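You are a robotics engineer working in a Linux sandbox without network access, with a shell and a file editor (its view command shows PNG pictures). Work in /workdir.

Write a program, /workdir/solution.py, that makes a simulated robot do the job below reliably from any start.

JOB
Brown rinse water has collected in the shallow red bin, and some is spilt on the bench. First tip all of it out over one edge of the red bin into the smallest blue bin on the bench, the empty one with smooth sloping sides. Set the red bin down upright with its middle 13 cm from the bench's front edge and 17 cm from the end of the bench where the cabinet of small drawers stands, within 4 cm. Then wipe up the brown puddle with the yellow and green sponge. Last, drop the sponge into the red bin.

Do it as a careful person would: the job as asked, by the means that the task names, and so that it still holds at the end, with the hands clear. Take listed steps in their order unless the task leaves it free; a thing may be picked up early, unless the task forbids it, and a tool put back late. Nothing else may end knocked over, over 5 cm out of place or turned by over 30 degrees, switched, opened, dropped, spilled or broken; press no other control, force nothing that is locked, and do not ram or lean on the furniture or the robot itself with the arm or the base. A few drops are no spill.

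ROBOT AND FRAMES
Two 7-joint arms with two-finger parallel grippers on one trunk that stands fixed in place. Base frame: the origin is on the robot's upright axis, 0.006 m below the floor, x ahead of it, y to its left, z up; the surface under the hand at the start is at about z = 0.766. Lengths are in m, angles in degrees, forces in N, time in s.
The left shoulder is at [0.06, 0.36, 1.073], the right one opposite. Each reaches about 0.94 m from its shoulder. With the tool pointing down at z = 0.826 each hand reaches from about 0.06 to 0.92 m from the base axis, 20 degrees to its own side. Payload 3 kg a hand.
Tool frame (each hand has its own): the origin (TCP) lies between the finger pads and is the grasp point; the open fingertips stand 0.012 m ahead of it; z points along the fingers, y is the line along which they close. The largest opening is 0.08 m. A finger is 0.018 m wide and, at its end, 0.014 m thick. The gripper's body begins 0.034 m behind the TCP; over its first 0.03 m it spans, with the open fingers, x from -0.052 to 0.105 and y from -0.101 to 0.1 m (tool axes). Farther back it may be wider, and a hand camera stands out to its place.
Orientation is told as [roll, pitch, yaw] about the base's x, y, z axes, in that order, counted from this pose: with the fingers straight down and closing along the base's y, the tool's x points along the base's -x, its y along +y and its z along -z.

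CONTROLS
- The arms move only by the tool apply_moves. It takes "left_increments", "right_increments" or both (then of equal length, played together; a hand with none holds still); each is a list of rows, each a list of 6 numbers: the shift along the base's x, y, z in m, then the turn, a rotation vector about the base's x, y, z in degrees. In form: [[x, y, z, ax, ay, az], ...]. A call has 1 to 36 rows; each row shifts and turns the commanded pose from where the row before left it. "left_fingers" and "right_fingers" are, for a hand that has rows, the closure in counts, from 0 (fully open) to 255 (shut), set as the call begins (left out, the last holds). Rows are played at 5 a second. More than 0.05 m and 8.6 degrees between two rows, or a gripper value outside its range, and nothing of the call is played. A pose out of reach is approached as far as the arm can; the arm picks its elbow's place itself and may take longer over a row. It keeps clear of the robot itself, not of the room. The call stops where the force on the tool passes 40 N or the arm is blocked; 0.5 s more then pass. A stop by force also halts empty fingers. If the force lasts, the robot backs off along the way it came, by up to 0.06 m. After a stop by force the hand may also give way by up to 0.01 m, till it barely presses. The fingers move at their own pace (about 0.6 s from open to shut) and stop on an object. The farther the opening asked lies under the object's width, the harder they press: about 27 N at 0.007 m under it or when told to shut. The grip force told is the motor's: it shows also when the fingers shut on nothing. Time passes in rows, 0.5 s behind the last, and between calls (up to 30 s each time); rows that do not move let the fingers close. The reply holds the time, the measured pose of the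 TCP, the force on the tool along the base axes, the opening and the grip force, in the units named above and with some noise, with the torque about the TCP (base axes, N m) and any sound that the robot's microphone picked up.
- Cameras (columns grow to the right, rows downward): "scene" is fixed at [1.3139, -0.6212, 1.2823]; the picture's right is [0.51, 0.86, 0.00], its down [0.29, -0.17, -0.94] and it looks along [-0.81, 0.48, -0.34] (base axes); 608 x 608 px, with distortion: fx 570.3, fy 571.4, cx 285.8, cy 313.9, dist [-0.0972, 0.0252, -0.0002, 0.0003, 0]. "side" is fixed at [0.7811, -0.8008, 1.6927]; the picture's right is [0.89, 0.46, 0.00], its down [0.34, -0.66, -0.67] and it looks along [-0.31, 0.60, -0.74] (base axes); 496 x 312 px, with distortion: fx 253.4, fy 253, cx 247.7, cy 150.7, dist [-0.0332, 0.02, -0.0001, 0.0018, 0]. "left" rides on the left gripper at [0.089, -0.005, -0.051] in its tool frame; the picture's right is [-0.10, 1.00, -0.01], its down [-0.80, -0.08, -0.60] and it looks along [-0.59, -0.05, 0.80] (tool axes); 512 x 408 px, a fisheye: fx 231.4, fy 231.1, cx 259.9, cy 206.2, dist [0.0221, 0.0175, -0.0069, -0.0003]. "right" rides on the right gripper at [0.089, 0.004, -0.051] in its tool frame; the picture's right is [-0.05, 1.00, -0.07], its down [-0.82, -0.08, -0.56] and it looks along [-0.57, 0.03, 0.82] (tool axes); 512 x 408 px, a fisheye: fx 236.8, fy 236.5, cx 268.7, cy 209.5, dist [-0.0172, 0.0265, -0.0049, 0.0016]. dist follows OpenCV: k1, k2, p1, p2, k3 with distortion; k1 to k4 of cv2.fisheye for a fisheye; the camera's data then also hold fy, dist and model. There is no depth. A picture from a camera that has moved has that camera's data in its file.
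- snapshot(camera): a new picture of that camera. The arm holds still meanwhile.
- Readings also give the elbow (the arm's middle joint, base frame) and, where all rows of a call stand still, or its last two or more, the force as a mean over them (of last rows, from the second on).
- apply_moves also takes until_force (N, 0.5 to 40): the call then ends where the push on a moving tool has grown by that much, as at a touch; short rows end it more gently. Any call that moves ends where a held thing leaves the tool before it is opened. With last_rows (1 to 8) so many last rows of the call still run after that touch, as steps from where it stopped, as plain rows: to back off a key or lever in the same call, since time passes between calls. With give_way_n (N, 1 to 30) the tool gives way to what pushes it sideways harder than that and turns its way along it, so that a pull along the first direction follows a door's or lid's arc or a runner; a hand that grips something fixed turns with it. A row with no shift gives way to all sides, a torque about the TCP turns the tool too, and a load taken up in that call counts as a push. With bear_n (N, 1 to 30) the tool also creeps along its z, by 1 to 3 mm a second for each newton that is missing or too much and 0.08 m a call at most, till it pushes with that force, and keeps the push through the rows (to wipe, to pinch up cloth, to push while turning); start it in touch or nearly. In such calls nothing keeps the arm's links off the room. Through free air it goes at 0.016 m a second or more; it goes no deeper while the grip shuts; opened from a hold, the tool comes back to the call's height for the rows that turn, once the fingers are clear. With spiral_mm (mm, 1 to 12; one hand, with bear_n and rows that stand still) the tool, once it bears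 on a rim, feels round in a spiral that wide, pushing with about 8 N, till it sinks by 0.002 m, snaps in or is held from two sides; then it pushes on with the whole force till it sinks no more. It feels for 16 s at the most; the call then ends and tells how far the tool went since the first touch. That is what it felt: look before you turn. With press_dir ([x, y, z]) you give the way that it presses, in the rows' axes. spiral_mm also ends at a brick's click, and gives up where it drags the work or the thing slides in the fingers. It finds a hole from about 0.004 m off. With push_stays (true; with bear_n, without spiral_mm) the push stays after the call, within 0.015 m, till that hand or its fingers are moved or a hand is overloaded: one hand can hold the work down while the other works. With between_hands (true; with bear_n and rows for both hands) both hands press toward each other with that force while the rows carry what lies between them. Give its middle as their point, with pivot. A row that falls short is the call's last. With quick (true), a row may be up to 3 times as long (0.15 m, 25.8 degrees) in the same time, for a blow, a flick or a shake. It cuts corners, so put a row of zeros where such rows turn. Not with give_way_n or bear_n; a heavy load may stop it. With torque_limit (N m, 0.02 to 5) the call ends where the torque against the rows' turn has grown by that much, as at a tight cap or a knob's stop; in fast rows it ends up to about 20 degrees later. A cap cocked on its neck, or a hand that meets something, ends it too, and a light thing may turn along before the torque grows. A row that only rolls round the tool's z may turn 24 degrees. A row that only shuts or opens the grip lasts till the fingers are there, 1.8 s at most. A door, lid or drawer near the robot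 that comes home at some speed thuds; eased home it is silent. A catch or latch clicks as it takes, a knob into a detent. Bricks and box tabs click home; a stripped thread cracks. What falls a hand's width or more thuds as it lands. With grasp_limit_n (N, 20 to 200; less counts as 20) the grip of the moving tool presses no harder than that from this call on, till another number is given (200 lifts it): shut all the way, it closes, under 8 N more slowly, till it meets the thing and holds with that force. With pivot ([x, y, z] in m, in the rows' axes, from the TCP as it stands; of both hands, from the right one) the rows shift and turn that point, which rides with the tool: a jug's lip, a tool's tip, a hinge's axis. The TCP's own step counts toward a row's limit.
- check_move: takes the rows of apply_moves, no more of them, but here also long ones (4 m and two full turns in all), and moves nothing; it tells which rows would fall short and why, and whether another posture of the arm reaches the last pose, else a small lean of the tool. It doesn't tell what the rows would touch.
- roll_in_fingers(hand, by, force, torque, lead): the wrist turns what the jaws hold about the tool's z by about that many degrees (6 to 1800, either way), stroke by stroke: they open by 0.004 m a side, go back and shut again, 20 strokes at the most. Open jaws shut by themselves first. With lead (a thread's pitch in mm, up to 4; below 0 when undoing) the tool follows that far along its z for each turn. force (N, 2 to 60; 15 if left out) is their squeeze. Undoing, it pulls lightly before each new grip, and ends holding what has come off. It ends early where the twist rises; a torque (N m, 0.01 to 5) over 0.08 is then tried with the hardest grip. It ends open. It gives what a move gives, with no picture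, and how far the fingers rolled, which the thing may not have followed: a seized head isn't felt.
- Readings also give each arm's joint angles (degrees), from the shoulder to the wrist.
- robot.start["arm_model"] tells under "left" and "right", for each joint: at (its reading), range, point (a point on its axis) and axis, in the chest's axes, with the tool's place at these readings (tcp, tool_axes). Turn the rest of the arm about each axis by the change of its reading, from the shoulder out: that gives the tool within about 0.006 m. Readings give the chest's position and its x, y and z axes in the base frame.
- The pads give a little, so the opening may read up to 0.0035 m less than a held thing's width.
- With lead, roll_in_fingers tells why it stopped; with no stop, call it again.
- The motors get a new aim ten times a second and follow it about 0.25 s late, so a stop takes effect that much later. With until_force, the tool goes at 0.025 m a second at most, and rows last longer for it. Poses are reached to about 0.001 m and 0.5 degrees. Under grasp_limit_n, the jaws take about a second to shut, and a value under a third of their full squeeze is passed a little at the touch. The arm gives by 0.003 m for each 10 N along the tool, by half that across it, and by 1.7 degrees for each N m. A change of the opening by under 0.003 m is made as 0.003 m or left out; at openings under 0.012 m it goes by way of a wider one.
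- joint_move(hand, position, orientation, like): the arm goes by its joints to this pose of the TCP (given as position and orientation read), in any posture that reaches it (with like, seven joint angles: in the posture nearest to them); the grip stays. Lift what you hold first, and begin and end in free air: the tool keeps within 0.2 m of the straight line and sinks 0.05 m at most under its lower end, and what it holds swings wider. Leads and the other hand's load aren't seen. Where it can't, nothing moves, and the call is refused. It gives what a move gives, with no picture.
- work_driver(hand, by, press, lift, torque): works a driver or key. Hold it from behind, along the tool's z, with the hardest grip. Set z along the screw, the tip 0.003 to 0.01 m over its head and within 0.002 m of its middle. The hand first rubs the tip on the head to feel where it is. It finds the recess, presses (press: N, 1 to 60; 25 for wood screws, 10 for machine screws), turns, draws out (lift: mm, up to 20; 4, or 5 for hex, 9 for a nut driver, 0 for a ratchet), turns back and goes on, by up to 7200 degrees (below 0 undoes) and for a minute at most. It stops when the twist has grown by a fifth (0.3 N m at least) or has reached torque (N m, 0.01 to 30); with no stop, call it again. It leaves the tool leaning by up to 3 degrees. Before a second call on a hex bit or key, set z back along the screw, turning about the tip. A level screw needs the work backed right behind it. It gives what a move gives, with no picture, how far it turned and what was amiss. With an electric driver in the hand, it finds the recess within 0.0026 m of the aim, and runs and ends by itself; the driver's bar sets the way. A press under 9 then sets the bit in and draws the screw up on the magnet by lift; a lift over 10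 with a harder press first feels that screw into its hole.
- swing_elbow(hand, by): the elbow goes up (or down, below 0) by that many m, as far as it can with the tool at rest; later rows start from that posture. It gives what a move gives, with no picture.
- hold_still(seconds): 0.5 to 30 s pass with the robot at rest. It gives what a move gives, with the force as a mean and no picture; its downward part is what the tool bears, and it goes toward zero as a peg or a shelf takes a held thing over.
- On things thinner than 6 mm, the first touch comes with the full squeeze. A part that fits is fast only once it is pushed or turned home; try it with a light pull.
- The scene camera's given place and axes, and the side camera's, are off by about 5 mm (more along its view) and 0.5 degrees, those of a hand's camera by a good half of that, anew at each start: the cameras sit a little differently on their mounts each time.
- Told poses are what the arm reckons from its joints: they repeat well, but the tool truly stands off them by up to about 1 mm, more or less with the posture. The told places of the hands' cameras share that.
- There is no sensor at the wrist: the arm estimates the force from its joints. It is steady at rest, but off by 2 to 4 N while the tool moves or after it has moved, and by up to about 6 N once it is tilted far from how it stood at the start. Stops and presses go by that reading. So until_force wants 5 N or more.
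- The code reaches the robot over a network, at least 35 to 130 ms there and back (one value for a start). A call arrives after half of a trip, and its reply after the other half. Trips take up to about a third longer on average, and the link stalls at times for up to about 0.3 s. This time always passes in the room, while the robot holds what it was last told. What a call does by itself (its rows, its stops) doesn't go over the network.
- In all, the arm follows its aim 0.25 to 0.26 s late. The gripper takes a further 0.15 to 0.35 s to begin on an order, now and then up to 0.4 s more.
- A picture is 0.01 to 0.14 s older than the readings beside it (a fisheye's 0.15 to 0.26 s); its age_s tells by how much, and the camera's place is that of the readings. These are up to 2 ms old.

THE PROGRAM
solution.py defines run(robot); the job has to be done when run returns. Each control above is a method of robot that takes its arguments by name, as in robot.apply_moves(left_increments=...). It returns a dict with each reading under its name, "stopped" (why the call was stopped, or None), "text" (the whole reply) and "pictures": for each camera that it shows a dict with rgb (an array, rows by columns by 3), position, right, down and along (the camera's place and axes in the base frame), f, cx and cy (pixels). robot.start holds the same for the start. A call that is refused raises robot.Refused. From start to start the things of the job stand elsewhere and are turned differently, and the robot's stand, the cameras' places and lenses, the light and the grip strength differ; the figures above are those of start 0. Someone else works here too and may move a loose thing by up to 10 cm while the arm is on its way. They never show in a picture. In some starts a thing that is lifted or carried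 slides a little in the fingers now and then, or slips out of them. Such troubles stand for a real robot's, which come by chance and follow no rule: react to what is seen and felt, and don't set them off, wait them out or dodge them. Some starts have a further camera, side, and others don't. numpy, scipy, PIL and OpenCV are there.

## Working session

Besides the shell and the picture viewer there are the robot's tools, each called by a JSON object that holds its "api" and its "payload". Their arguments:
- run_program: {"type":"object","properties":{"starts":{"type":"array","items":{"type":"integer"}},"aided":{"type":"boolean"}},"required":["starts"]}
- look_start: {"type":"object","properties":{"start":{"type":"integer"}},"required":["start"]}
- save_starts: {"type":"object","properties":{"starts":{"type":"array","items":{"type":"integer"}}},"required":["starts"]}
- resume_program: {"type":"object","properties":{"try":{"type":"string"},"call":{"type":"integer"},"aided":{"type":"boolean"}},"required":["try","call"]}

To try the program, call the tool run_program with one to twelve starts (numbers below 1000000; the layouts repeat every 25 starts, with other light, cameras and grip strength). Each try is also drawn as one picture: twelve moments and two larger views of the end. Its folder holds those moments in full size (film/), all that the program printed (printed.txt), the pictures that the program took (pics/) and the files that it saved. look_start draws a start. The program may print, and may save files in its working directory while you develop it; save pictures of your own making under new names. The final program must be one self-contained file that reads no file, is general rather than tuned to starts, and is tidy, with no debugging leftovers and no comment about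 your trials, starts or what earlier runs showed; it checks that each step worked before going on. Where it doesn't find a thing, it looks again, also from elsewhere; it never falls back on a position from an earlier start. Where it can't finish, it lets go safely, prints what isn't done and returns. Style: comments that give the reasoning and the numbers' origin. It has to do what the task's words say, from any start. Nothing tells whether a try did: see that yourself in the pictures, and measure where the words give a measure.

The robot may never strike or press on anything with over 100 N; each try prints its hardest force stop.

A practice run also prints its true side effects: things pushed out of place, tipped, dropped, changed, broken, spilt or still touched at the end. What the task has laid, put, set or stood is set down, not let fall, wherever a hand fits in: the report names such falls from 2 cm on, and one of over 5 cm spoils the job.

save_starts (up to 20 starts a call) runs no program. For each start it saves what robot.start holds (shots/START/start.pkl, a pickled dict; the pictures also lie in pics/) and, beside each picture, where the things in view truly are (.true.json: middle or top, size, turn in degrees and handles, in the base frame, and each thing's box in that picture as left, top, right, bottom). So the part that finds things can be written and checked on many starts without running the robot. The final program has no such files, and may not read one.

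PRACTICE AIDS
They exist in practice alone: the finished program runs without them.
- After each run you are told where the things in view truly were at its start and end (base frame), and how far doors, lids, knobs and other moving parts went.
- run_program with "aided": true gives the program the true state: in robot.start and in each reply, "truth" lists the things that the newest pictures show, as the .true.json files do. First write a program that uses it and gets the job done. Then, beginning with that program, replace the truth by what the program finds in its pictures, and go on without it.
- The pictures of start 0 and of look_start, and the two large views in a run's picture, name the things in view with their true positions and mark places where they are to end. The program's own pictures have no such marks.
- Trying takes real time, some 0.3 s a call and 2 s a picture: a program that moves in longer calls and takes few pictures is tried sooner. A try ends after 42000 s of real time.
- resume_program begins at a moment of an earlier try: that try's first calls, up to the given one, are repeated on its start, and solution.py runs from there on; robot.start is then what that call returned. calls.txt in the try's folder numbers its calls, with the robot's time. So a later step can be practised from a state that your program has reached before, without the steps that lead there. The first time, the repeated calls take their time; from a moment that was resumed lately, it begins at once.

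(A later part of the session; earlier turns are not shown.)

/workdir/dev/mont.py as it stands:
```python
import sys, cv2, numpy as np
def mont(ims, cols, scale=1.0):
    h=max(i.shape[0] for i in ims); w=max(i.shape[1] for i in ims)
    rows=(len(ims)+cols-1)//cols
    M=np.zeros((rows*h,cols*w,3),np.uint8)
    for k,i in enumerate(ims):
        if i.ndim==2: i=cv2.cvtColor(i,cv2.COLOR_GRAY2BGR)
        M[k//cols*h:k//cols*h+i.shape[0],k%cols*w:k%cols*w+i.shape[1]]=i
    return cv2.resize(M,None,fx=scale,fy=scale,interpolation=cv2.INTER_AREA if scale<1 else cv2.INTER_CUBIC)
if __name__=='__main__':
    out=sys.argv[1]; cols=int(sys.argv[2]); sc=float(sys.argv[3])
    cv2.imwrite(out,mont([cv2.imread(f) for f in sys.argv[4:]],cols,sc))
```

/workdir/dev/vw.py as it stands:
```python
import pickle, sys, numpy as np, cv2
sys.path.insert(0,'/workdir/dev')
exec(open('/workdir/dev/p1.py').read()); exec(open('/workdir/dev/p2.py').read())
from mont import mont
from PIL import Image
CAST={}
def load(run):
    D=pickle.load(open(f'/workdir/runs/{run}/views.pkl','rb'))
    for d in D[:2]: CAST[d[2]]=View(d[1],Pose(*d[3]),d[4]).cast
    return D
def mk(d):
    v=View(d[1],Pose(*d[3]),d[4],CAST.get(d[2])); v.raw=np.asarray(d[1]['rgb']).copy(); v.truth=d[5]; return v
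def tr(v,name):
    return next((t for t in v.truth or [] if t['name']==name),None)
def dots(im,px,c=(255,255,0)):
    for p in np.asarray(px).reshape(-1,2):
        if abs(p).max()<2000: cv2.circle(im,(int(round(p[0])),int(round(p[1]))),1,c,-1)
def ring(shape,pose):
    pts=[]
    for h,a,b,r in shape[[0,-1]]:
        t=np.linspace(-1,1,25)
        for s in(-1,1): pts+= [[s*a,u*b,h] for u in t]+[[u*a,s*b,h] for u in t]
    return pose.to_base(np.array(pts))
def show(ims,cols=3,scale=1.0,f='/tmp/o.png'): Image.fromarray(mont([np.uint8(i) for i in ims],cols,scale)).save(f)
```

```bash
cd /workdir; cat dev/p2.py
```

```text
# -------------------------------------------------------------------------------------- moving

ROW_TIME, ROWS_PER_CALL = 0.2, 36
ROW_SHIFT, ROW_TURN = 0.048, 8.4  # just under the most that a row may ask
TOUCH = 7.0  # the force reading is off by up to 4 N in motion


class Arm:
    def __init__(self, robot, side):
        self.robot, self.side, self.colour_cast = robot, side, None
        self._read(robot.start)

    def _read(self, reply):
        self.orientation, self.joints = reply[f"{self.side}_orientation"], reply[f"{self.side}_joint angles"]
        spin = Rotation.from_euler("xyz", self.orientation, degrees=True).as_matrix()
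        self.pose = Pose(np.array(reply[f"{self.side}_position"], float), spin @ FINGERS_DOWN)
        self.opening = reply[f"{self.side}_width"]
        self.squeeze = reply[f"{self.side}_finger_force"]
        return reply

    @property
    def holds(self):
        """Empty fingers either shut fully, or stop at the opening asked and press on nothing."""
        return self.opening > 0.0015 and self.squeeze > 2

    def look(self):
        picture = self.robot.snapshot(camera=self.side)["pictures"][self.side]
        view = View(picture, self.pose, self.opening, self.colour_cast)
        self.colour_cast = view.cast
        return view

    def wait(self, seconds):
        self._read(self.robot.hold_still(seconds=seconds))

    def _play(self, rows, **options):
        """Play the rows; return why they were stopped, or None, and how many were played before that."""
        played = 0
        for part in np.array_split(np.array(rows), -(-len(rows) // ROWS_PER_CALL)):
            reply = self._read(self.robot.apply_moves(**{f"{self.side}_increments": part.tolist()}, **options))
            if reply["stopped"]:
                row = re.search(r"row (\d+)", reply["stopped"])
                return reply["stopped"], played + (int(row[1]) - 1 if row else 0)
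            if "out of reach" in reply["text"]:
                break  # the remaining rows would start from the wrong place
            played += len(part)
        return None, played

    def _legs(self, poses, speed, spin, eased):
        """For each pose, the rows that lead to it from the one before."""
        shift, swing = min(speed * ROW_TIME, ROW_SHIFT), min(spin * ROW_TIME, ROW_TURN)
        legs = []
        for last, pose in zip([self.pose, *poses], poses):
            step = last.step_to(pose)
            count = max(np.linalg.norm(step[:3]) / shift, np.linalg.norm(step[3:]) / swing, 1e-6)
            if eased:  # half a cosine, whose middle is pi / 2 times as fast as its mean
                count = min(int(np.ceil(count * np.pi / 2)), ROWS_PER_CALL)  # a second call would jerk
                done = (1 - np.cos(np.linspace(0, np.pi, count + 1))) / 2
            else:
                done = np.linspace(0, 1, int(np.ceil(count)) + 1)
            legs.append(np.diff(done)[:, None] * step)
        return legs

    def move(self, *poses, speed=0.22, spin=40.0, eased=False, exact=True, **options):
        """Go through the poses on straight lines, at no more than speed m/s and spin degrees/s. The robot
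        also stops for a held thing that has only stirred; while the fingers still feel it, go on."""
        for _ in range(len(poses) + 5):
            legs = self._legs(poses, speed, spin, eased)
            stopped, played = self._play(np.concatenate(legs), **options)
            if not (stopped and "left the tool" in stopped and self.holds):
                break
            passed = np.searchsorted(np.cumsum([len(leg) for leg in legs[:-1]]), played, side="right")
            poses = poses[passed:]
        if stopped:
            raise Setback(f"the {self.side} hand {stopped}")
        if exact:
            self._confirm(poses[-1])

    def _confirm(self, pose):
        short = self.pose.step_to(pose)
        if np.linalg.norm(short[:3]) > 0.015 or np.linalg.norm(short[3:]) > 5:
            raise Setback(f"the {self.side} hand did not get to {pose.at.round(3)}")

    def feel(self, pose, speed=0.025):
        """Go toward the pose, but only until something is touched; return whether that happened."""
        stopped, _ = self._play(self._legs([pose], speed, 10.0, False)[0], until_force=TOUCH)
        if not stopped:
            self._confirm(pose)
        return bool(stopped)

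    def grip(self, opening, settle=0.0, **options):
        counts = int(round(255 * (1 - opening / FULL_OPENING)))
        rows = np.zeros((1 + round(settle / ROW_TIME), 6))
        self._play(rows, **{f"{self.side}_fingers": counts}, **options)

    def lead_with_shoulder(self, lead):
        """Turn the first joint so far to the right of the hand's bearing, and the third one back by as much.
        With the upper arm about upright these two share an axis, so the rest of the arm hardly moves."""
        first, second, third, *others = self.joints
        self._read(self.robot.joint_move(hand=self.side, position=self.pose.at.tolist(), orientation=self.orientation,
                                         like=[first + third + lead, second, -lead, *others]))

    @property
    def wrist_is_on_top(self):
        """The wrist stands off the tool's axis in the direction that the last joint's angle tells."""
        return (self.pose.axes @ turn(Z, self.joints[6]) @ X)[2] > 0

    def outward(self, point):
        """The level line from the shoulder's upright axis to the point."""
        return (point - SHOULDERS[self.side]) * [1, 1, 0]

    def cramped(self, pose, spare=0.0):
        return np.linalg.norm(self.outward(pose.at)) < FOLDED_REACH + spare

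    def reaches(self, *poses):
        rows = [a.step_to(b).tolist() for a, b in zip((self.pose,) + poses, poses)]
        return "fall short" not in self.robot.check_move(**{f"{self.side}_increments": rows})["text"]

    def travel(self, pose, over, **options):
        """Go to the pose without coming below the height over on the way across. A wide turn is split,
        so that it goes by way of yaw 0: the wrist cannot go round the other way."""
        way = [self.pose.at_height(max(over, self.pose.at[2])), pose.at_height(max(over, pose.at[2])), pose]
        if abs(self.pose.yaw - pose.yaw) > 150:
            way.insert(1, hand_down((way[0].at + way[1].at) / 2, (self.pose.yaw + pose.yaw) / 2))
        self.move(*way, **options)


# ------------------------------------------------------------------------------------- the job

TRIES = 4
# The bench's height is told as about 0.766 and varies by 0.01; it is felt for over three times that.
ROUGH_BENCH_Z, BENCH_Z_RANGE = 0.766, 0.03
LEFT_ASIDE = (-0.1, 0.3, 0.42)  # from the red bin: it shows from there, and the right hand has room

# The red bin is pinched in the middle of a long wall, where the load's lever is only half its width.
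# The wall is 3 mm thick and its middle 0.0635 from the bin's. 0.025 under the rim the pads clear the
# lip and the palm keeps 9 mm off it.
RED_WALL = 0.003
NEAR_WALL_GRIP, FAR_WALL_GRIP = (hand_down([x, 0, RED_HEIGHT - 0.025], yaw=-90) for x in (-0.0635, 0.0635))
RED_SPOUT = np.array([0, 0.145, RED_HEIGHT])  # the middle of the short edge that the water leaves by
RED_CARRY = BLUE_HEIGHT + 0.045  # its foot above the bench
SCALE_MARGIN = 0.012  # of the 0.04 allowed, toward the front: the scale stands right behind the place

# Tipping over the short edge keeps the stream (0.12 wide) well within the blue bin's mouth (0.2).
# Rows: tilt, the spout's place along the blue bin, its height above the bench. The spout sinks to
# the rim's level as soon as the tilt allows, for a short fall. Upright walls drain past 90 degrees.
TIPPING = np.array([[0, 0.03, RED_CARRY + RED_HEIGHT],
                    [45, -0.03, BLUE_HEIGHT + 0.03],
                    [65, -0.03, BLUE_HEIGHT + 0.005],
                    [106, -0.03, BLUE_HEIGHT + 0.005]])
# In tipping, the tool swings past the forearm's line. If the elbow has trailed on the way to the blue bin,
# the wrist may then roll under the hand, where it would press on the rim at full tilt. By the arm's
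# model, this lead of the shoulder keeps the tool 15 degrees or more to the safe side of that line.
SHOULDER_LEAD = 60.0

# The sponge is pinched across its width, with the fingertips above the ring gauges' 0.014 and so
# well clear of the bench in wiping. Squashed to this opening it pushes back with about 6 N.
SPONGE_GRIP_HEIGHT, SPONGE_OPENING = FINGERTIP + 0.016, 0.036
WIPE_PRESS = 0.005  # the foam gives about 1 mm for each newton
HAND_ROOM = 0.008  # the least gap between the hand and a bin
WRIST_ROOM = 0.095  # under the wrist's centre: about 0.06 for its housing, the rest to spare


class Job:
    def __init__(self, robot):
        self.troubles = (Setback, robot.Refused)
        self.left, self.right = Arm(robot, "left"), Arm(robot, "right")
        self.bench = self.red_bin = self.blue_bin = self.sponge = None  # where they were last seen
        self.red_grip, self.sponge_top = NEAR_WALL_GRIP, "green"
        self.as_gripped = self.sponge_in_hand = self.puddle = None

    @property
    def bench_z(self):
        return ROUGH_BENCH_Z if self.bench is None else self.bench.at[2]

    @property
    def above_all(self):
        """A height of the TCP at which the fingers, even with the sponge, pass over the crates."""
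        return self.bench_z + CRATE_HEIGHT + 0.05

    def look_from(self, arm, pose):
        arm.travel(pose, self.above_all, exact=False)
        return arm.look()

    # ---- finding things

    def survey(self):
        """Find the bench's edges by sight and its height by touch: a camera that sits a few millimetres
        off along the tool would misjudge the height by as much, and with it every grip."""
        views = []
        for arm, x, y in ((self.left, 0.6, 0.55), (self.right, 0.6, -0.42),
                          (self.left, 0.5, 0.62), (self.right, 0.5, -0.55),
                          (self.left, 0.56, 0.35), (self.right, 0.6, -0.15)):
            views.append(self.look_from(arm, hand_down([x, y, self.bench_z + 0.35], pitch=25)))
            rough = find_bench(views, self.bench_z) if arm is self.right else None
            spot = rough and find_bare_spot(views[-1], rough)
            if spot is not None:
                break
        else:
            raise Setback("the bench's edges, or a bare spot on it, are not to be seen")
        probe = hand_down(spot + Z * FINGERTIP)
        self.right.grip(0.02)
        self.right.travel(probe.shifted(Z * 2 * BENCH_Z_RANGE), self.above_all)
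        touched = self.right.feel(probe.shifted(Z * -BENCH_Z_RANGE), speed=0.01)
        height = self.right.pose.at[2] - FINGERTIP
        self.right.move(self.right.pose.at_height(self.above_all), right_fingers=0)
        if not touched or height > ROUGH_BENCH_Z + BENCH_Z_RANGE / 2:
            raise Setback("the fingers did not come down on the bench")
        self.bench = find_bench(views, height) or rough.at_height(height)
        sponge = sight_sponge(views[-1], self.bench, "green")
        if sponge:  # else its foam might be taken for the puddle
            self.note_puddle(find_brown(views[-1], self.bench, sponge[1].pose, faintest=0.4))

    def note_puddle(self, patches):
        """The largest brown patch is the puddle, unless it is a mere drop."""
        if patches and np.ptp(patches[0], axis=0).max() > 0.025:
            self.puddle = patches[0]

    def find_red_bin(self):
        """Look for the red bin from above; return its sighting."""
        places = [self.bench.to_base([x, y, 0]) for x, y in ((0.1, -0.2), (0.1, -0.4), (0.2, -0.1), (0, -0.2))]
        if self.red_bin is not None:
            places.insert(0, self.red_bin.at)
        for place in places:
            view = self.look_from(self.left, hand_down(place + Z * 0.3, pitch=28))
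            found = sight(view, view.red, RED_BIN, self.bench_z)
            if found:
                self.red_bin = found[1].pose
                return found[0]
        raise Setback("the red bin is not to be seen standing upright on the bench")

    def find_blue_bin(self):
        """Look for the small blue bin from above the bench's front strip; return the view of it."""
        places = [self.bench.to_base([x, y, 0]) for x, y in ((0.13, -0.66), (0.13, -0.82), (0.2, -0.56), (0.1, -1))]
        if self.blue_bin is not None:
            places.insert(0, self.blue_bin.at - Y * 0.05)
        for place in places:
            view = self.look_from(self.right, hand_down(place + Z * 0.42, pitch=20))
            found = find_blue_bin(view, self.bench)
            if found:
                self.blue_bin = found
                return view
        raise Setback("the small blue bin is not to be seen")

    def find_sponge(self):
        """Look for the sponge from above the bench's front strip; return its sighting."""
        beside = self.bench.to_local(self.blue_bin.at)[1]
        places = [self.bench.to_base([0.2, beside - gap, 0]) for gap in (0.42, 0.3, 0.6, 0.75)]
        if self.sponge is not None:
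            places.insert(0, self.sponge.at + X * 0.02)
        for place in places:
            view = self.look_from(self.right, hand_down(place + Z * 0.26, pitch=20))
            for top in SPONGE_TOPS:
                found = sight_sponge(view, self.bench, top)
                if found:
                    self.sponge, self.sponge_top = found[1].pose, top
                    return found[0]
        raise Setback("the sponge is not to be seen lying on the bench")

    # ---- the red bin

    def holds_red_bin(self):
        return self.left.holds and self.left.opening < 3 * RED_WALL

    def choose_wall(self):
        """The near wall, as nothing stands on that side; the far one where the arm could not fold enough."""
        places = (self.red_bin, self.red_place)
        cramped = any(self.left.cramped(place @ NEAR_WALL_GRIP, spare=0.04) for place in places)
        self.red_grip = FAR_WALL_GRIP if cramped else NEAR_WALL_GRIP

    def aim_at_red_bin(self):
        """Bring the open fingers over the red bin's wall, by three views from ever nearer. If they
        disagree, the bin has been moved meanwhile."""
        for _ in range(TRIES):
            sightings = [self.find_red_bin()]
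            view = self.look_from(self.left, self.red_bin @ hand_down([0, 0.05, RED_HEIGHT + 0.18], -90))
            found = sight(view, view.red, RED_BIN, self.bench_z)
            if not found or apart(found[1].pose, self.red_bin) > 0.02:
                continue
            sightings.append(found[0])
            fit = fit_shape(RED_BIN, sightings, found[1].pose)
            self.choose_wall()
            self.left.lead_with_shoulder(SHOULDER_LEAD)
            self.left.grip(0.03)
            self.left.move((fit.pose @ self.red_grip).at_height(self.bench_z + RED_HEIGHT + FINGERTIP + 0.015))
            close = red_outline(self.left.look())
            if close:
                fit = fit_shape(RED_BIN, sightings + [close], fit.pose.at_height(self.bench_z))
< truncated lines 290-376 >
...e bench and let go of it. The last 0.045 go by touch, since it may
        have slid down to the fingertips, by 0.037."""
        self.carry(place.shifted(Z * RED_CARRY))
        self.carry(place.shifted(Z * 0.045), speed=0.15)
        touched = self.left.feel((place @ self.red_grip).shifted(Z * -0.012), speed=0.015)
        if not touched or self.held_red_bin.at[2] > place.at[2] + 0.04:
            raise Setback("the red bin did not come down on the bench")
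        self.red_bin = place
        self.left.grip(0.03)
        self.left.move(self.left.pose.at_height(self.above_all), speed=0.12)

    @property
    def red_place(self):
        return self.bench @ upright([FROM_FRONT - SCALE_MARGIN, -FROM_END, 0])

    def red_bin_is_placed(self):
        """Measure it; 0.015 of the tolerance is kept for the errors of measuring."""
        self.find_red_bin()
        return apart(self.red_bin, self.bench @ upright([FROM_FRONT, -FROM_END, 0])) < PLACE_TOLERANCE - 0.015

    def place_red_bin(self):
        if not self.holds_red_bin():
            if self.red_bin_is_placed():
                return
            self.take_red_bin()
        self.set_down(self.red_place)
        if not self.red_bin_is_placed():
            raise Setback("the red bin stands off its place")

    # ---- the sponge

    def holds_sponge(self):
        return (self.sponge_in_hand is not None and self.right.holds
                and abs(self.right.opening - SPONGE_OPENING) < 0.012)

    def sponge_grip(self, sponge, clutter):
        """The best grip across the sponge. Where a bin is in the way, the hand goes askew or off the
        middle, by as much as the open fingers and the foam allow."""
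        options = []
        for yaw in sponge.yaw + np.array([-90, 90]):
            for skew in range(-15, 16, 5):
                for shift in np.arange(-0.015, 0.016, 0.005):
                    if -95 < yaw + skew < 165:  # the wrist's range here
                        grip = hand_down(sponge.to_base([0, shift, 0]), yaw + skew)
                        grip = grip.at_height(self.bench_z + SPONGE_GRIP_HEIGHT)
                        tight = max(0.0, 3 - clutter.room_for_hand(grip) / HAND_ROOM)
                        cost = (skew / 15) ** 2 + (shift / 0.015) ** 2 + tight ** 2 + abs(yaw - 90) / 900
                        options.append((cost, grip))
        return min(options, key=lambda option: option[0])[1]

    def drag_sponge_clear(self, clutter):
        """For a sponge that lies too near a bin to be gripped: press the fingertips into it, with the hand
        turned as it has room, and draw it toward the front, where the bench is free."""
        presses = [hand_down(self.sponge.to_base([x, y, SPONGE_HEIGHT + FINGERTIP - 0.012]), yaw)
                   for yaw in range(-90, 151, 10) for x in (0, -0.012, 0.012) for y in (0, -0.015, 0.015)]
        press = max(presses, key=clutter.room_for_hand)
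        pulls = [self.bench.axes @ turn(Z, way) @ X * 0.06 for way in range(90, 271, 30)]
        pulls = [pull for pull in pulls if self.bench.to_local(self.sponge.at + pull)[0] > 0.06
                 and clutter.room_for_hand(press.shifted(pull)) > HAND_ROOM]
        if not pulls or clutter.room_for_hand(press) < HAND_ROOM / 2:
            raise Setback("there is no room for the hand at the sponge")
        pull = max(pulls, key=lambda by: clutter.room_for_hand(self.sponge_grip(self.sponge.shifted(by), clutter)))
        self.right.grip(0.015)
        self.right.travel(press.shifted(Z * 0.03), self.above_all)
        self.right.feel(press)
        self.right.move(self.right.pose.shifted(pull), speed=0.04)
        self.right.move(self.right.pose.at_height(self.above_all))
        self.sponge = self.sponge.shifted(pull)

    def aim_at_sponge(self):
        """Bring the open fingers over the sponge, by three views as for the red bin; return the grip."""
        for _ in range(TRIES):
            if self.right.opening < FULL_OPENING - 0.005:
                self.right.grip(FULL_OPENING)
            first = self.find_sponge()
            top, shape = self.sponge_top, SPONGE_TOPS[self.sponge_top]
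            clutter = Clutter(first.view, self.bench, self.blue_bin)
            grip = self.sponge_grip(self.sponge, clutter)
            if clutter.room_for_hand(grip) < HAND_ROOM:
                self.drag_sponge_clear(clutter)
                continue
            found = sight_sponge(self.look_from(self.right, grip.shifted(Z * 0.13)), self.bench, top)
            if not found or apart(found[1].pose, self.sponge) > 0.018:
                continue
            fit = fit_shape(shape, [first, found[0]], found[1].pose)
            grip = grip.shifted((fit.pose.at - self.sponge.at) * [1, 1, 0])
            self.sponge = fit.pose.at_height(self.bench_z)
            self.right.move(grip.at_height(self.bench_z + SPONGE_HEIGHT + FINGERTIP + 0.012), speed=0.08)
            if fit.agrees(shape, sponge_outline(self.right.look(), self.bench, top)):
                return grip
        raise Setback("the views of the sponge do not agree")

    def take_sponge(self):
        self.sponge_in_hand = None
        grip = self.aim_at_sponge()
        if self.right.feel(grip):
            if self.right.pose.at[2] > grip.at[2] + 0.004:
                raise Setback("the fingers met something on the way to the sponge")
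            self.right.move(self.right.pose.shifted(Z * 0.003))  # off the top of a ring gauge
        self.right.grip(SPONGE_OPENING, settle=0.6)  # on foam the fingers overshoot and come back
        self.sponge_in_hand = self.right.pose.inverse() @ self.sponge
        if not self.holds_sponge():
            raise Setback("the fingers did not get the sponge")
        self.bring_sponge(self.right.pose.shifted(Z * 0.03), speed=0.08)

    def bring_sponge(self, *poses, **options):
        self.right.move(*poses, **options)
        if not self.holds_sponge():
            raise Setback("the sponge has left the fingers")

    def look_for_brown(self, place, faintest):
        """A view of this place on the bench, past the end of the held sponge, and the brown in it."""
        pose = self.bench @ hand_down([place[0], place[1] + 0.055, CRATE_HEIGHT + 0.05], 90)
        view = self.look_from(self.right, pose)
        if not self.holds_sponge():
            raise Setback("the sponge has left the fingers")
        return view, find_brown(view, self.bench, view.tool @ self.sponge_in_hand, faintest)

    def look_at_puddle(self):
        """A view of the puddle's place, and even faint brown that lies or has been pushed about there."""
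        middle = self.puddle.mean(0)
        view, patches = self.look_for_brown(middle, faintest=0.25)
        return view, [patch for patch in patches if np.linalg.norm(patch.mean(0) - middle) < 0.08]

    def wipe_over(self, wet, clutter, press):
        """Strokes square to the front edge, with the sponge broadside on. The hand then shows its narrow
        side to the blue bin, and the fingers' flats push the sponge along."""
        (near, right, _), (far, left, _) = wet.min(0), wet.max(0)
        half_width, half_length = SPONGE[-1, 1:3]

        def tool(x, y, z):
            pose = self.bench @ hand_down([x, y, z], 90)
            return pose.shifted(-pose.axes @ self.sponge_in_hand.at)

        # A lane through the middle, then two or more whose outer sides overlap the water's by 0.02.
        spread = max((left - right) / 2 + 0.02 - half_length, 0.008)
        lanes = (left + right) / 2 + np.r_[0, np.linspace(-spread, spread, 2 + int(spread / 0.025))]
        # The sponge is set down behind the water, as far as there is room, and stays on the bench.
        start, end = far + half_width + 0.012, max(near - 0.005, half_width + 0.01)
        heel = grid(np.linspace(0.5, 1, 3) * half_width, np.linspace(-1, 1, 15) * (half_length + spread))
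        while start > far - half_width / 2 and (
                clutter.room_on_bench(self.bench.to_base(heel + [start, lanes[0], 0])) < 0.006
                or clutter.room_for_hand(tool(start, lanes[1], 0)) < HAND_ROOM):
            start -= 0.004
        while end < near + half_width / 2 and any(self.right.cramped(tool(end, lane, 0)) for lane in lanes):
            end += 0.004
        for index in range(len(lanes)):
            while min(clutter.room_for_hand(tool(x, lanes[index], 0)) for x in np.linspace(start, end, 4)) < HAND_ROOM:
                lanes[index] -= 0.002
                if lanes[index] < right - half_length:
                    raise Setback("there is no room for the hand at the puddle")
        self.bring_sponge(tool(start, lanes[0], 0).at_height(self.right.pose.at[2]))
        self.bring_sponge(tool(start, lanes[0], 0.015), speed=0.15)
        self.bring_sponge(tool(start, lanes[0], -press), speed=0.025)
        back = min(start, far + 0.015)
        self.bring_sponge(*(tool(x, y, -press) for y in lanes for x in (back, end, back)), speed=0.06)
        self.bring_sponge(self.right.pose.shifted(Z * 0.03), speed=0.06)

    def wipe(self):
        if not self.holds_sponge():
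            self.take_sponge()
        beside = self.bench.to_local(self.blue_bin.at)[1]
        for gap in (0.24, 0.4, 0.56, 0.72):
            if self.puddle is None:
                self.note_puddle(self.look_for_brown([0.12, beside - gap], faintest=0.4)[1])
        if self.puddle is None:
            raise Setback("the puddle is not to be seen")
        view, wet = self.look_at_puddle()
        for count in range(TRIES):
            clutter = Clutter(view, self.bench, self.blue_bin)
            self.wipe_over(np.concatenate([self.puddle, *wet]), clutter, WIPE_PRESS + 0.001 * count)
            view, wet = self.look_at_puddle()
            if count and not wet:  # the first round leaves a film that is too thin to look brown
                return
        raise Setback("brown water still shows on the bench")

    def drop_pose(self):
        """Where to let go: with the hand 0.01 above the rim and the wrist clear of the blue bin. The red bin
        stands at the edge of the right arm's reach, so the sponge goes in toward its near end, with the hand
        leaning as little as will do."""
        for lean, along in ((0, 0.06), (12, 0.07), (22, 0.07), (32, 0.07), (42, 0.07), (52, 0.08)):
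            target = self.red_bin.to_base([0, -along, 0])
            outward = self.right.outward(target)
            outward /= np.linalg.norm(outward)
            leaning = turn(np.cross(outward, Z), lean)
            axes = leaning @ hand_down(target, self.red_bin.yaw + 90).axes
            lowest = (np.r_[HAND_OUTLINE, OPEN_FINGERTIPS] @ axes[2]).min()
            wrist = leaning[2] @ (Z * WRIST_BEHIND - outward * WRIST_ASIDE)
            pose = Pose(target - axes @ self.sponge_in_hand.to_base(Z * SPONGE_HEIGHT / 2), axes)
            pose = pose.at_height(self.bench_z + max(RED_HEIGHT + 0.01 - lowest, BLUE_HEIGHT + WRIST_ROOM - wrist))
            spare = pose.shifted(outward * 0.012)
            if self.right.reaches(spare.at_height(self.above_all), spare):
                break
        return pose

    def sponge_is_in_red_bin(self):
        """Whether 10 of the sponge's 60 square centimetres show in the red bin's mouth."""
        view = self.find_red_bin().view
        cell = 0.004
        mouth = grid(np.arange(-0.056, 0.057, cell), np.arange(-0.136, 0.137, cell), RED_HEIGHT)
        sponge = sponge_mask(view, self.bench, "green") | sponge_mask(view, self.bench, "yellow")
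        return sample(sponge, view.pixels(self.red_bin.to_base(mouth))).sum() * cell ** 2 > 10e-4

    def withdraw_right_hand(self):
        """Back to its own side, which leaves the air above the red bin to the left hand."""
        rest = self.bench @ hand_down([0.15, self.puddle[:, 1].mean(), 0], 90)
        self.right.travel(rest.at_height(self.above_all), self.above_all)

    def drop_sponge(self):
        self.withdraw_right_hand()
        self.place_red_bin()
        if not self.holds_sponge():
            if self.sponge_is_in_red_bin():
                return
            self.take_sponge()
            self.withdraw_right_hand()
        self.left.move(Pose(self.red_bin.at + LEFT_ASIDE, turn(X, -25) @ FINGERS_DOWN), exact=False)
        pose = self.drop_pose()
        self.bring_sponge(pose.at_height(self.above_all), eased=True)
        if not shows_red_bin_at(self.left.look(), self.red_bin):
            raise Setback("the red bin is not under the sponge")
        self.bring_sponge(pose, speed=0.08)
        self.right.grip(FULL_OPENING)
        self.withdraw_right_hand()
        if not self.sponge_is_in_red_bin():
            raise Setback("the sponge is not in the red bin")

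    # ---- recovering

    def make_safe(self):
        """After a setback: the hands up in free air, and a held red bin level over where it stood."""
        if self.holds_red_bin():
            if self.held_red_bin.tilt > 10:
                self.tip(0, rate=15.0)
            self.carry(self.held_red_bin.at_height(self.bench_z + RED_CARRY))
            self.carry(self.red_bin.shifted(Z * RED_CARRY))
        elif self.left.holds:
            self.left.grip(0.03)
        for arm in (self.left, self.right):
            if arm.pose.at[2] < self.above_all - 0.01:
                arm.move(arm.pose.at_height(self.above_all), speed=0.1, exact=False)

    def let_go(self):
        """On giving up: what the hands hold goes back to where it was taken from."""
        self.make_safe()
        if self.holds_red_bin():
            self.set_down(self.red_bin)
        if self.holds_sponge():
            grip = self.sponge @ self.sponge_in_hand.inverse()
            self.right.travel(grip.shifted(Z * 0.03), self.above_all)
            self.right.feel(grip)
            self.right.grip(FULL_OPENING)
            self.right.move(grip.at_height(self.above_all))

    def attempt(self, step, name):
        """Each step begins by looking how things stand, so it can simply be tried again."""
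        for count in range(TRIES):
            try:
                if count:
                    self.make_safe()
                step()
                return True
            except self.troubles as trouble:
                print(f"Trying to {name}: {trouble}.")
        return False


def run(robot):
    job = Job(robot)
    steps = [(job.survey, "find the bench"),
             (job.empty_red_bin, "tip the water into the blue bin"),
             (job.place_red_bin, "set the red bin down at its place"),
             (job.wipe, "wipe up the puddle"),
             (job.drop_sponge, "drop the sponge into the red bin"),
             (job.place_red_bin, "see that the red bin is still at its place")]
    while steps and job.attempt(*steps[0]):
        steps.pop(0)
    if not steps:
        print("The job is done.")
        return
    try:
        job.let_go()
    except job.troubles as trouble:
        print(f"Trying to let go: {trouble}.")
    print(f"Not done: {'; '.join(name for _, name in steps)}.")
```

```bash
cd /workdir; sed -n 285,380p dev/p2.py
```

```text
            self.left.grip(0.03)
            self.left.move((fit.pose @ self.red_grip).at_height(self.bench_z + RED_HEIGHT + FINGERTIP + 0.015))
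            close = red_outline(self.left.look())
            if close:
                fit = fit_shape(RED_BIN, sightings + [close], fit.pose.at_height(self.bench_z))
                if fit.share > 0.7:
                    return fit
        raise Setback("the views of the red bin do not agree")

    def centre_wall(self):
        """Fingers that shut on a wall 2 mm off their middle jerk the bin, and drops fly. So one finger first
        creeps up to the wall and draws it along a little. The wall's place is then known exactly."""
        self.left.grip(0.011)
        outward, gap = self.red_bin.axes[:, 0] * np.sign(self.red_grip.at[0]), (self.left.opening - RED_WALL) / 2
        self.left.move(self.left.pose.shifted(outward * (gap + 0.004)), speed=0.008, eased=True)
        middle = self.left.pose.shifted(-outward * gap)
        for _ in range(2):  # on turning back, the arm stays a millimetre short
            self.left.move(middle, speed=0.008)

    def take_red_bin(self):
        fit = self.aim_at_red_bin()
        self.red_bin = fit.pose.at_height(self.bench_z)
        if self.left.feel(self.red_bin @ self.red_grip):
            raise Setback("the fingers met something on the way to the red bin's wall")
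        if not fit.agrees(RED_BIN, red_outline(self.left.look())):
            raise Setback("the red bin's wall is not between the fingers")
        self.centre_wall()
        self.left.grip(0.0, grasp_limit_n=60)  # above their full squeeze; a limit makes them shut slowly
        if not self.holds_red_bin():
            raise Setback("the fingers did not get the red bin's wall")
        self.as_gripped = self.left.look()
        self.carry(self.red_bin.shifted(Z * RED_CARRY), speed=0.08)
        self.check_seat()

    def check_seat(self, side_view=None):
        """A red bin that has slid or turned in the fingers is put back, to be gripped anew."""
        if not (shows_same_red(self.as_gripped, self.left.look())
                and (side_view is None or shows_red_bin_at(side_view, self.held_red_bin))):
            self.set_down(self.red_bin)
            raise Setback("the red bin has slid in the fingers")

    def carry(self, *poses, speed=0.12, spin=15.0, eased=True):
        """Move the held red bin through these poses of its own."""
        self.left.move(*(pose @ self.red_grip for pose in poses), speed=speed, spin=spin, eased=eased)
        if not self.holds_red_bin():
            raise Setback("the red bin has left the fingers")

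    def tipped(self, tilt):
        """The red bin's pose over the blue bin at this tilt."""
        along, height = (np.interp(tilt, TIPPING[:, 0], TIPPING[:, column]) for column in (1, 2))
        axes = self.blue_bin.axes @ turn(X, -tilt)
        spout = self.blue_bin.at_height(self.bench_z).to_base([0, along, height])
        return Pose(spout - axes @ RED_SPOUT, axes)

    @property
    def held_red_bin(self):
        return self.left.pose @ self.red_grip.inverse()

    def tip(self, to, rate):
        now = self.held_red_bin.tilt
        tilts = np.linspace(now, to, int(abs(to - now) / (rate * ROW_TIME)) + 2)[1:]
        self.carry(*map(self.tipped, tilts), speed=0.2, spin=40.0, eased=False)

    def empty_red_bin(self):
        self.find_blue_bin()
        # From here the right hand sees both bins, clear of the red one's rising end.
        watch = self.blue_bin.at + self.bench.axes @ [-0.14, -0.45, 0.45]
        self.right.move(Pose(watch, turn(X, 30) @ FINGERS_DOWN))
        if not self.holds_red_bin():
            self.take_red_bin()
        self.carry(self.tipped(0))
        view = self.right.look()
        self.check_seat(view)
        if not shows_blue_corner(view, self.blue_bin):
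            raise Setback("the blue bin is not under the red one")
        self.tip(45, rate=12.0)
        self.tip(75, rate=6.0)  # slowly, so that the water runs and does not gush
        if not self.left.wrist_is_on_top:
            self.tip(0, rate=12.0)
            self.set_down(self.red_bin)
            raise Setback("the left wrist would come down on the blue bin")
        self.tip(TIPPING[-1, 0], rate=6.0)
        self.left.wait(4.0)  # the last of it drips off
        self.tip(0, rate=25.0)
        self.check_seat(self.right.look())  # if it sits as before, it was tilted as far as the hand
        self.carry(self.red_place.shifted(Z * RED_CARRY), speed=0.22, spin=25.0)
        view = self.find_blue_bin()
        if not shows_water_in(view, self.blue_bin):
            raise Setback("no water shows in the blue bin")

    def set_down(self, place):
        """Stand the held red bin on the bench and let go of it. The last 0.045 go by touch, since it may
        have slid down to the fingertips, by 0.037."""
        self.carry(place.shifted(Z * RED_CARRY))
        self.carry(place.shifted(Z * 0.045), speed=0.15)
        touched = self.left.feel((place @ self.red_grip).shifted(Z * -0.012), speed=0.015)
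```

```bash
cd /workdir; ls runs/044_start7020 runs/044_start7020/film; cat runs/044_start7020/printed.txt; cut -c1-260 runs/044_start7020/calls.txt | head -90; cat dev/ghost.py; cat dev/dbg.py; cat dev/build.sh
```

```text
runs/044_start7020:
calls.txt
film
film.png
pics
printed.txt
solution.py

runs/044_start7020/film:
00_0s.png
01_21s.png
02_41s.png
03_56s.png
04_81s.png
05_100s.png
06_122s.png
07_154s.png
08_184s.png
09_206s.png
10_245s.png
11_276s.png
Trying to tip the water into the blue bin: the left wrist would come down on the blue bin.
Trying to tip the water into the blue bin: the left wrist would come down on the blue bin.
Trying to tip the water into the blue bin: the left wrist would come down on the blue bin.
Trying to tip the water into the blue bin: the red bin has slid in the fingers.
Not done: tip the water into the blue bin; set the red bin down at its place; wipe up the puddle; drop the sponge into the red bin; see that the red bin is still at its place.
1 2.1 s apply_moves
2 2.2 s snapshot
3 4.5 s apply_moves
4 4.6 s snapshot
5 6.5 s apply_moves
6 8.8 s apply_moves
7 14.0 s apply_moves
8 16.4 s apply_moves
9 18.0 s apply_moves
10 21.0 s apply_moves
11 21.1 s snapshot
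12 23.9 s apply_moves
13 25.9 s apply_moves
14 25.9 s snapshot
15 29.6 s apply_moves
16 29.6 s snapshot
17 32.0 s joint_move
18 33.6 s apply_moves
19 35.0 s apply_moves
20 35.0 s snapshot
21 37.9 s apply_moves
22 37.9 s snapshot
23 39.1 s apply_moves
24 41.3 s apply_moves
25 42.5 s apply_moves
26 43.2 s apply_moves
27 44.4 s apply_moves
28 44.5 s snapshot
29 48.7 s apply_moves
30 48.7 s snapshot
31 56.1 s apply_moves
32 56.2 s snapshot
33 56.3 s snapshot
34 60.9 s apply_moves
35 66.7 s apply_moves
36 73.6 s apply_moves
37 81.0 s apply_moves
38 83.0 s apply_moves
39 87.1 s apply_moves
40 88.4 s apply_moves
41 90.6 s apply_moves
42 93.7 s apply_moves
43 93.8 s snapshot
44 96.6 s apply_moves
45 100.0 s apply_moves
46 100.0 s snapshot
47 103.4 s apply_moves
48 103.5 s snapshot
49 106.0 s joint_move
50 106.7 s apply_moves
51 108.2 s apply_moves
52 108.3 s snapshot
53 111.1 s apply_moves
54 111.2 s snapshot
55 112.4 s apply_moves
56 114.5 s apply_moves
57 115.7 s apply_moves
58 116.5 s apply_moves
59 117.6 s apply_moves
60 117.7 s snapshot
61 121.9 s apply_moves
62 122.0 s snapshot
63 129.6 s apply_moves
64 129.7 s snapshot
65 129.8 s snapshot
66 134.2 s apply_moves
67 140.0 s apply_moves
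68 146.9 s apply_moves
69 154.3 s apply_moves
70 156.3 s apply_moves
71 160.0 s apply_moves
72 161.2 s apply_moves
73 163.2 s apply_moves
74 166.3 s apply_moves
75 166.4 s snapshot
76 169.2 s apply_moves
77 172.5 s apply_moves
78 172.6 s snapshot
79 176.0 s apply_moves
80 176.1 s snapshot
81 178.6 s joint_move
82 179.4 s apply_moves
83 180.8 s apply_moves
84 180.8 s snapshot
85 183.7 s apply_moves
86 183.8 s snapshot
87 184.8 s apply_moves
88 186.9 s apply_moves
89 188.1 s apply_moves
90 188.9 s apply_moves

# practice: the left hand goes through all its motions, but leaves the red bin standing
_H=[False]
Job.holds_red_bin=lambda s:_H[0]
Job.centre_wall=lambda s:None
Job.check_seat=lambda s,v=None:None
shows_water_in=lambda *a:True
_grip0=Arm.grip
def _grip1(s,o,**k):
    if s.side=='left' and o==0: _H[0]=True
    else: _grip0(s,o,**k)
Arm.grip=_grip1
def set_down(s,place):
    s.carry(place.shifted(Z*RED_CARRY)); s.carry(place.shifted(Z*.045),speed=.15); _H[0]=False; print('down',np.round(s.left.joints)); s.left.move(s.left.pose.at_height(s.above_all))
Job.set_down=set_down
Job.red_bin_is_placed=lambda s:bool(s.find_red_bin())
Job.wipe=lambda s:None
def drop_sponge(s):
    s.left.move(Pose(s.red_bin.at + LEFT_ASIDE, turn(X, -25) @ FINGERS_DOWN)); print('aside',np.round(s.left.joints))
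Job.drop_sponge=drop_sponge
_tip0=Job.tip
def tip(s,to,rate):
    if to==45: print('at 0',np.round(s.left.joints))
    _tip0(s,to,rate); L=s.left; print('tip',to,np.round(L.joints),'wrist',round(L.pose.to_base(turn(Z,L.joints[6])@[.088,0,-.207])[2]-s.bench_z,2),L.wrist_is_on_top)
Job.tip=tip
_lead0=Arm.lead_with_shoulder
def _lead1(s,l):
    p,q=s.pose,s.joints; _lead0(s,l); print('lead',np.round(q),np.round(s.joints),p.step_to(s.pose).round(3))
Arm.lead_with_shoulder=_lead1
np.set_printoptions(suppress=True,formatter=dict(float=lambda v:'%g'%v))


# ---- development logging (not part of the final program)
import pickle as _pk, time as _tm, traceback as _tb, sys as _sys
_real_run = run
_LOG = open('log.txt', 'w'); _VIEWS = []; _T = {}
def _log(*a): print(*a, file=_LOG, flush=True)
def _ps(p): return None if p is None else f"{p.at.round(4).tolist()} yaw {p.yaw:.1f} tilt {p.tilt:.1f}"
class _Proxy:
    def __init__(s, r): s.r = r; s.start = r.start; s.Refused = r.Refused; s.n = 0
    def __getattr__(s, name):
        def call(**kw):
            _t0 = _tm.time(); rep = getattr(s.r, name)(**kw); s.n += 1; s.took = _tm.time() - _t0
            h = kw.get('camera') or kw.get('hand') or ('right' if 'right_increments' in kw else 'left')
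            who = '>'.join(f.name.replace('_red_bin','').replace('_sponge','S') for f in _tb.extract_stack()[:-1] if f.name in vars(Job) and f.name not in ('attempt','empty_and_place_red_bin','look_from','carry','bring_sponge'))
            if name == 'check_move': _log(s.n, who, 'check', rep['text'][:120]); return rep
            if name == 'snapshot': _log(s.n, who, 'snap', h, 'view', len(_VIEWS))
            else:
                extra = {k: v for k, v in rep.items() if k not in s.start and not any(w in k for w in ('allow', 'mean', 'truth', 'stopped'))}
                _log(s.n, f"t={rep['time_s']} ({s.took:.0f})", who, h[0], rep[h+'_position'], rep[h+'_orientation'], 'F', rep[h+'_wrist_force'], 'w', rep[h+'_width'], 'g', rep[h+'_finger_force'], 'q', [round(q) for q in rep[h+'_joint angles']], 'STOP '+rep['stopped'][:150] if rep['stopped'] else '', 'EXTRA %s' % extra if extra else '')
            if name == 'snapshot':
                for t in rep.get('truth') or []:
                    if t['name'] in ('red reject bin', 'small blue parts bin', 'sponge'):
                        v = (t['centre'], t.get('yaw'), t.get('tilt'))
                        if _T.get(t['name']) != v: _log('      TRUE', t['name'], *v)
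                        _T[t['name']] = v
                s.truth = rep.get('truth'); s.pic = rep['pictures']
            return rep
        return call
def _wrap(name, fmt):
    f = globals()[name]
    def g(*a, **k):
        r = f(*a, **k); _log('   ', name, None if r is None else fmt(r)); return r
    globals()[name] = g
_wrap('fit_shape', lambda r: f"{_ps(r.pose)} share {r.share:.2f}")
_wrap('find_bench', _ps); _wrap('find_blue_bin', lambda r: (_ps(r), globals().get('SCORES')))
_wrap('find_brown', lambda r: [(len(p), p.min(0)[:2].round(3).tolist(), p.max(0)[:2].round(3).tolist()) for p in r])
_look = Arm.look
def _look2(self):
    v = _look(self); _VIEWS.append((self.robot.n, self.robot.pic[self.side], self.side, (self.pose.at, self.pose.axes), self.opening, self.robot.truth)); return v
Arm.look = _look2
def run(robot):
    t0 = _tm.time()
    try: _real_run(_Proxy(robot))
    finally:
        _pk.dump(_VIEWS, open('views.pkl', 'wb')); _log('real', round(_tm.time() - t0))
#!/bin/sh
cd /workdir; cat dev/p1.py dev/p2.py "$@" > solution.py; python3 -m py_compile solution.py
```

```bash
cd /workdir; cat dev/armsim.py; cat dev/ends.py; cat dev/place.py
```

```text
import os; os.environ['OMP_NUM_THREADS']=os.environ['OPENBLAS_NUM_THREADS']='1'
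exec(open('/workdir/dev/vw.py').read())
import re,glob
M=pickle.load(open('/workdir/shots/0/start.pkl','rb'))['arm_model']['left']
PT,AX,AT,RG=np.array(M['point']),np.array(M['axis']),np.radians(M['at']),np.radians(M['range'])
AX/=np.linalg.norm(AX,axis=1,keepdims=True)
K=[np.cross(np.eye(3),a) for a in AX]
def fk(q):
    R=np.eye(3); t=np.array([0,0,1.073]); P=[];A=[]
    for p,a,k,d in zip(PT,AX,K,q-AT):
        P.append(R@p+t); A.append(R@a); Ri=np.eye(3)+np.sin(d)*k+(1-np.cos(d))*k@k; t=R@(p-Ri@p)+t; R=R@Ri
    return Pose(R@M['tcp']+t,R@np.array(M['tool_axes']).T),np.array(P),np.array(A)
def follow(q,poses,W=np.ones(7),lam=1e-4,trace=None):
    q=q.copy()
    for T in poses:
        for it in range(3):
            E,P,A=fk(q); e=np.r_[T.at-E.at,cv2.Rodrigues(T.axes@E.axes.T)[0].ravel()]
            J=np.r_[np.cross(A,E.at-P).T,A.T]; w=W.copy()
            for _ in range(2):
                dq=w*(J.T@np.linalg.solve(J*w@J.T+lam*np.eye(6),e)); bad=(q+dq<RG[:,0])|(q+dq>RG[:,1])
                if not bad.any(): break
                w=np.where(bad,1e-4,w)
            q=np.clip(q+dq,*RG.T)
        if trace is not None: trace.append(q.copy())
    return q
def line(a,b,n=12):
    d=a.step_to(b); return [Pose(a.at+d[:3]*k,Rotation.from_rotvec(d[3:]*k,degrees=True).as_matrix()@a.axes) for k in np.linspace(0,1,n+1)[1:]]
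def mkjob(at,yaw):
    j=Job.__new__(Job); j.bench=upright(at); j.blue_bin=upright(at,yaw); j.red_grip=FAR_WALL_GRIP if at[0]<.45 else NEAR_WALL_GRIP
    j.left=Arm.__new__(Arm); j.left.side='left'; return j
def tips(j,a,b): return [j.tipped(t)@j.red_grip for t in np.linspace(a,b,int(abs(b-a)/3)+2)[1:]]
if __name__=='__main__':
  for r in sorted(glob.glob('runs/025_*')+glob.glob('runs/031_*')):
    L=open(r+'/log.txt').read()
    m=re.search(r"find_blue_bin \('(\[[^\]]*\]) yaw (\S+)",L); j=mkjob(eval(m[1]),float(m[2]))
    qs=[np.radians(eval(x)) for x in re.findall(r"empty(?:>tip)? l .* q (\[[^\]]*\])",L)]
    q0=np.radians(eval(re.findall(r"empty>take l .* q (\[[^\]]*\])",L)[-1]))
    q=follow(q0,line(fk(q0)[0],j.tipped(0)@j.red_grip)); out=[np.degrees(q-qs[0]).round().astype(int)[[2,4]]]
    for (a,b),t in zip(((0,45),(45,75.7),(75.7,106)),qs[1:]):
        q=follow(q,tips(j,a,b)); out.append(np.degrees(q-t).round().astype(int)[[1,2,4,5]])
    print(r[-8:],np.degrees(q0).round(),*out)
"""Per try: the blue bin after the pour, the puddle's place before/after wiping, the red bin at the end."""
import cv2,glob,sys; sys.path.insert(0,'/workdir/dev')
from mont import mont
ims=[]
for r in sys.argv[2:]:
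    R=sorted(glob.glob(f'/workdir/runs/{r}/pics/*_right.png')); L=sorted(glob.glob(f'/workdir/runs/{r}/pics/*_left.png'))
    red=[f for f in L if f<R[-3].replace('right','left')][-1]
    for k,(f,(y,x)) in enumerate(((R[-7],(75,70)),(red,(120,100)),(R[-1],(0,100)),(L[-1],(120,100)))):
        im=cv2.imread(f)[y:y+215,x:x+340].copy()
        if k==0: cv2.putText(im,r.split('start')[1],(5,22),0,.7,(0,255,255),2)
        ims.append(im)
cv2.imwrite(sys.argv[1],mont(ims,4,1.0))
import numpy as np,sys
for l in sys.stdin:
    s,rx,ry,bx,by,yaw=map(float,l.split()); a=np.radians(yaw+90); R=np.array([[np.cos(a),-np.sin(a)],[np.sin(a),np.cos(a)]])
    x,y=(np.array([rx-bx,ry-by])@R-[-.13,.975])*100; print(int(s),f'front {x:.1f} end {-y:.1f} off {np.hypot(x-13,y+17):.1f}')
```

View /workdir/runs/044_start7020/film.png

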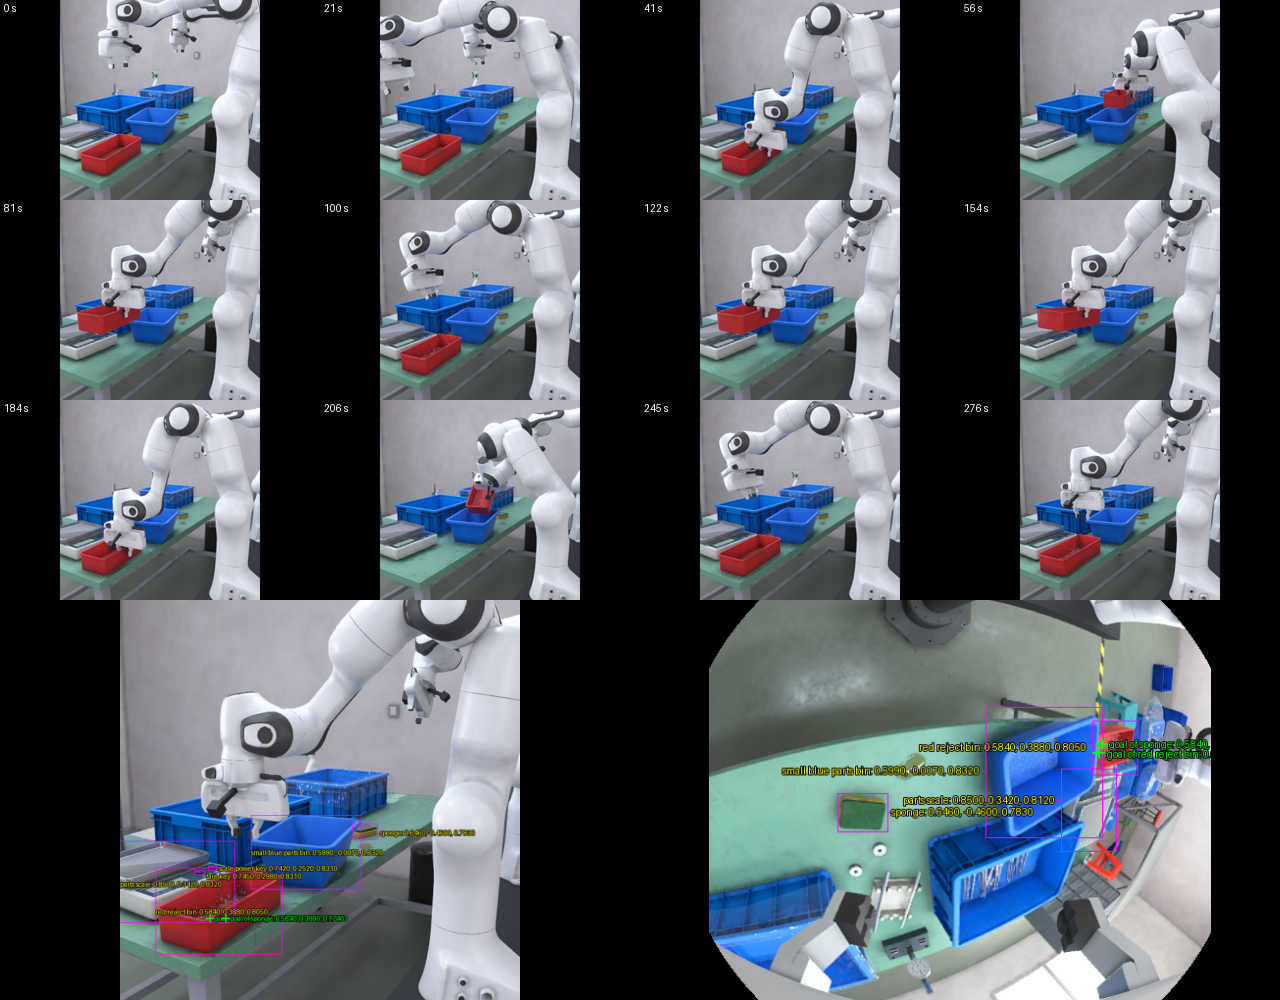

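```bash
cd /workdir; cat runs/040_start20/printed.txt; for r in runs/043_*; do echo $r; cat $r/printed.txt; done; python3 -c "
import pickle
M=pickle.load(open('/workdir/shots/0/start.pkl','rb'))['arm_model']['left']
for k,v in M.items(): print(k,v)
"
```

```text
lead [-6 1 -1 127 -0 52 -93] [40 2 -48 127 2 52 -94] [-0 0 0 -0.092 -0.107 -0]
at 0 [61 35 -22 85 14 63 -41]
tip 45 [42 26 4 104 64 23 -87] wrist 0.39 False
tip 75 [27 18 10 117 116 43 -140] wrist 0.39 True
tip 106.0 [16 19 8 131 128 86 -158] wrist 0.3 True
tip 0 [59 34 -18 86 11 62 -40] wrist 0.43 True
down [33 18 -35 138 22 29 -110]
aside [13 12 -63 95 27 100 -52]
The job is done.
runs/043_start148
runs/043_start17
runs/043_start203
runs/043_start22
runs/043_start353
Trying to wipe up the puddle: the sponge has left the fingers.
at [7.97, -20.36, 8.22, 110.73, 2.79, 89.43, 15.63]
range [[-164.0, 164.0], [-99.0, 99.0], [-164.0, 164.0], [6.0, 174.0], [-164.0, 164.0], [-33.0, 179.0], [-209.0, 119.0]]
point [[0.06, 0.36, 0.0], [0.06, 0.36, 0.0], [-0.0489, 0.3752, 0.2963], [0.0253, 0.3529, 0.3247], [0.3947, 0.2451, 0.4033], [0.3947, 0.2451, 0.4033], [0.4795, 0.2215, 0.2963]]
axis [[0.0, 0.0, -1.0], [0.1387, 0.9903, 0.0], [0.3445, -0.0482, -0.9375], [0.2701, 0.9616, 0.0498], [-0.9628, 0.2699, 0.0098], [0.2699, 0.9629, 0.0012], [-0.0005, -0.0011, 1.0]]
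slides [False, False, False, False, False, False, False]
tcp [0.4795, 0.2216, 0.1963]
tool_axes [[-1.0, 0.0006, -0.0005], [0.0006, 1.0, 0.0011], [0.0005, 0.0011, -1.0]]
```

```bash
cd /workdir; sh dev/build.sh dev/dbg.py dev/ghost.py
```

```text
(no output)
```

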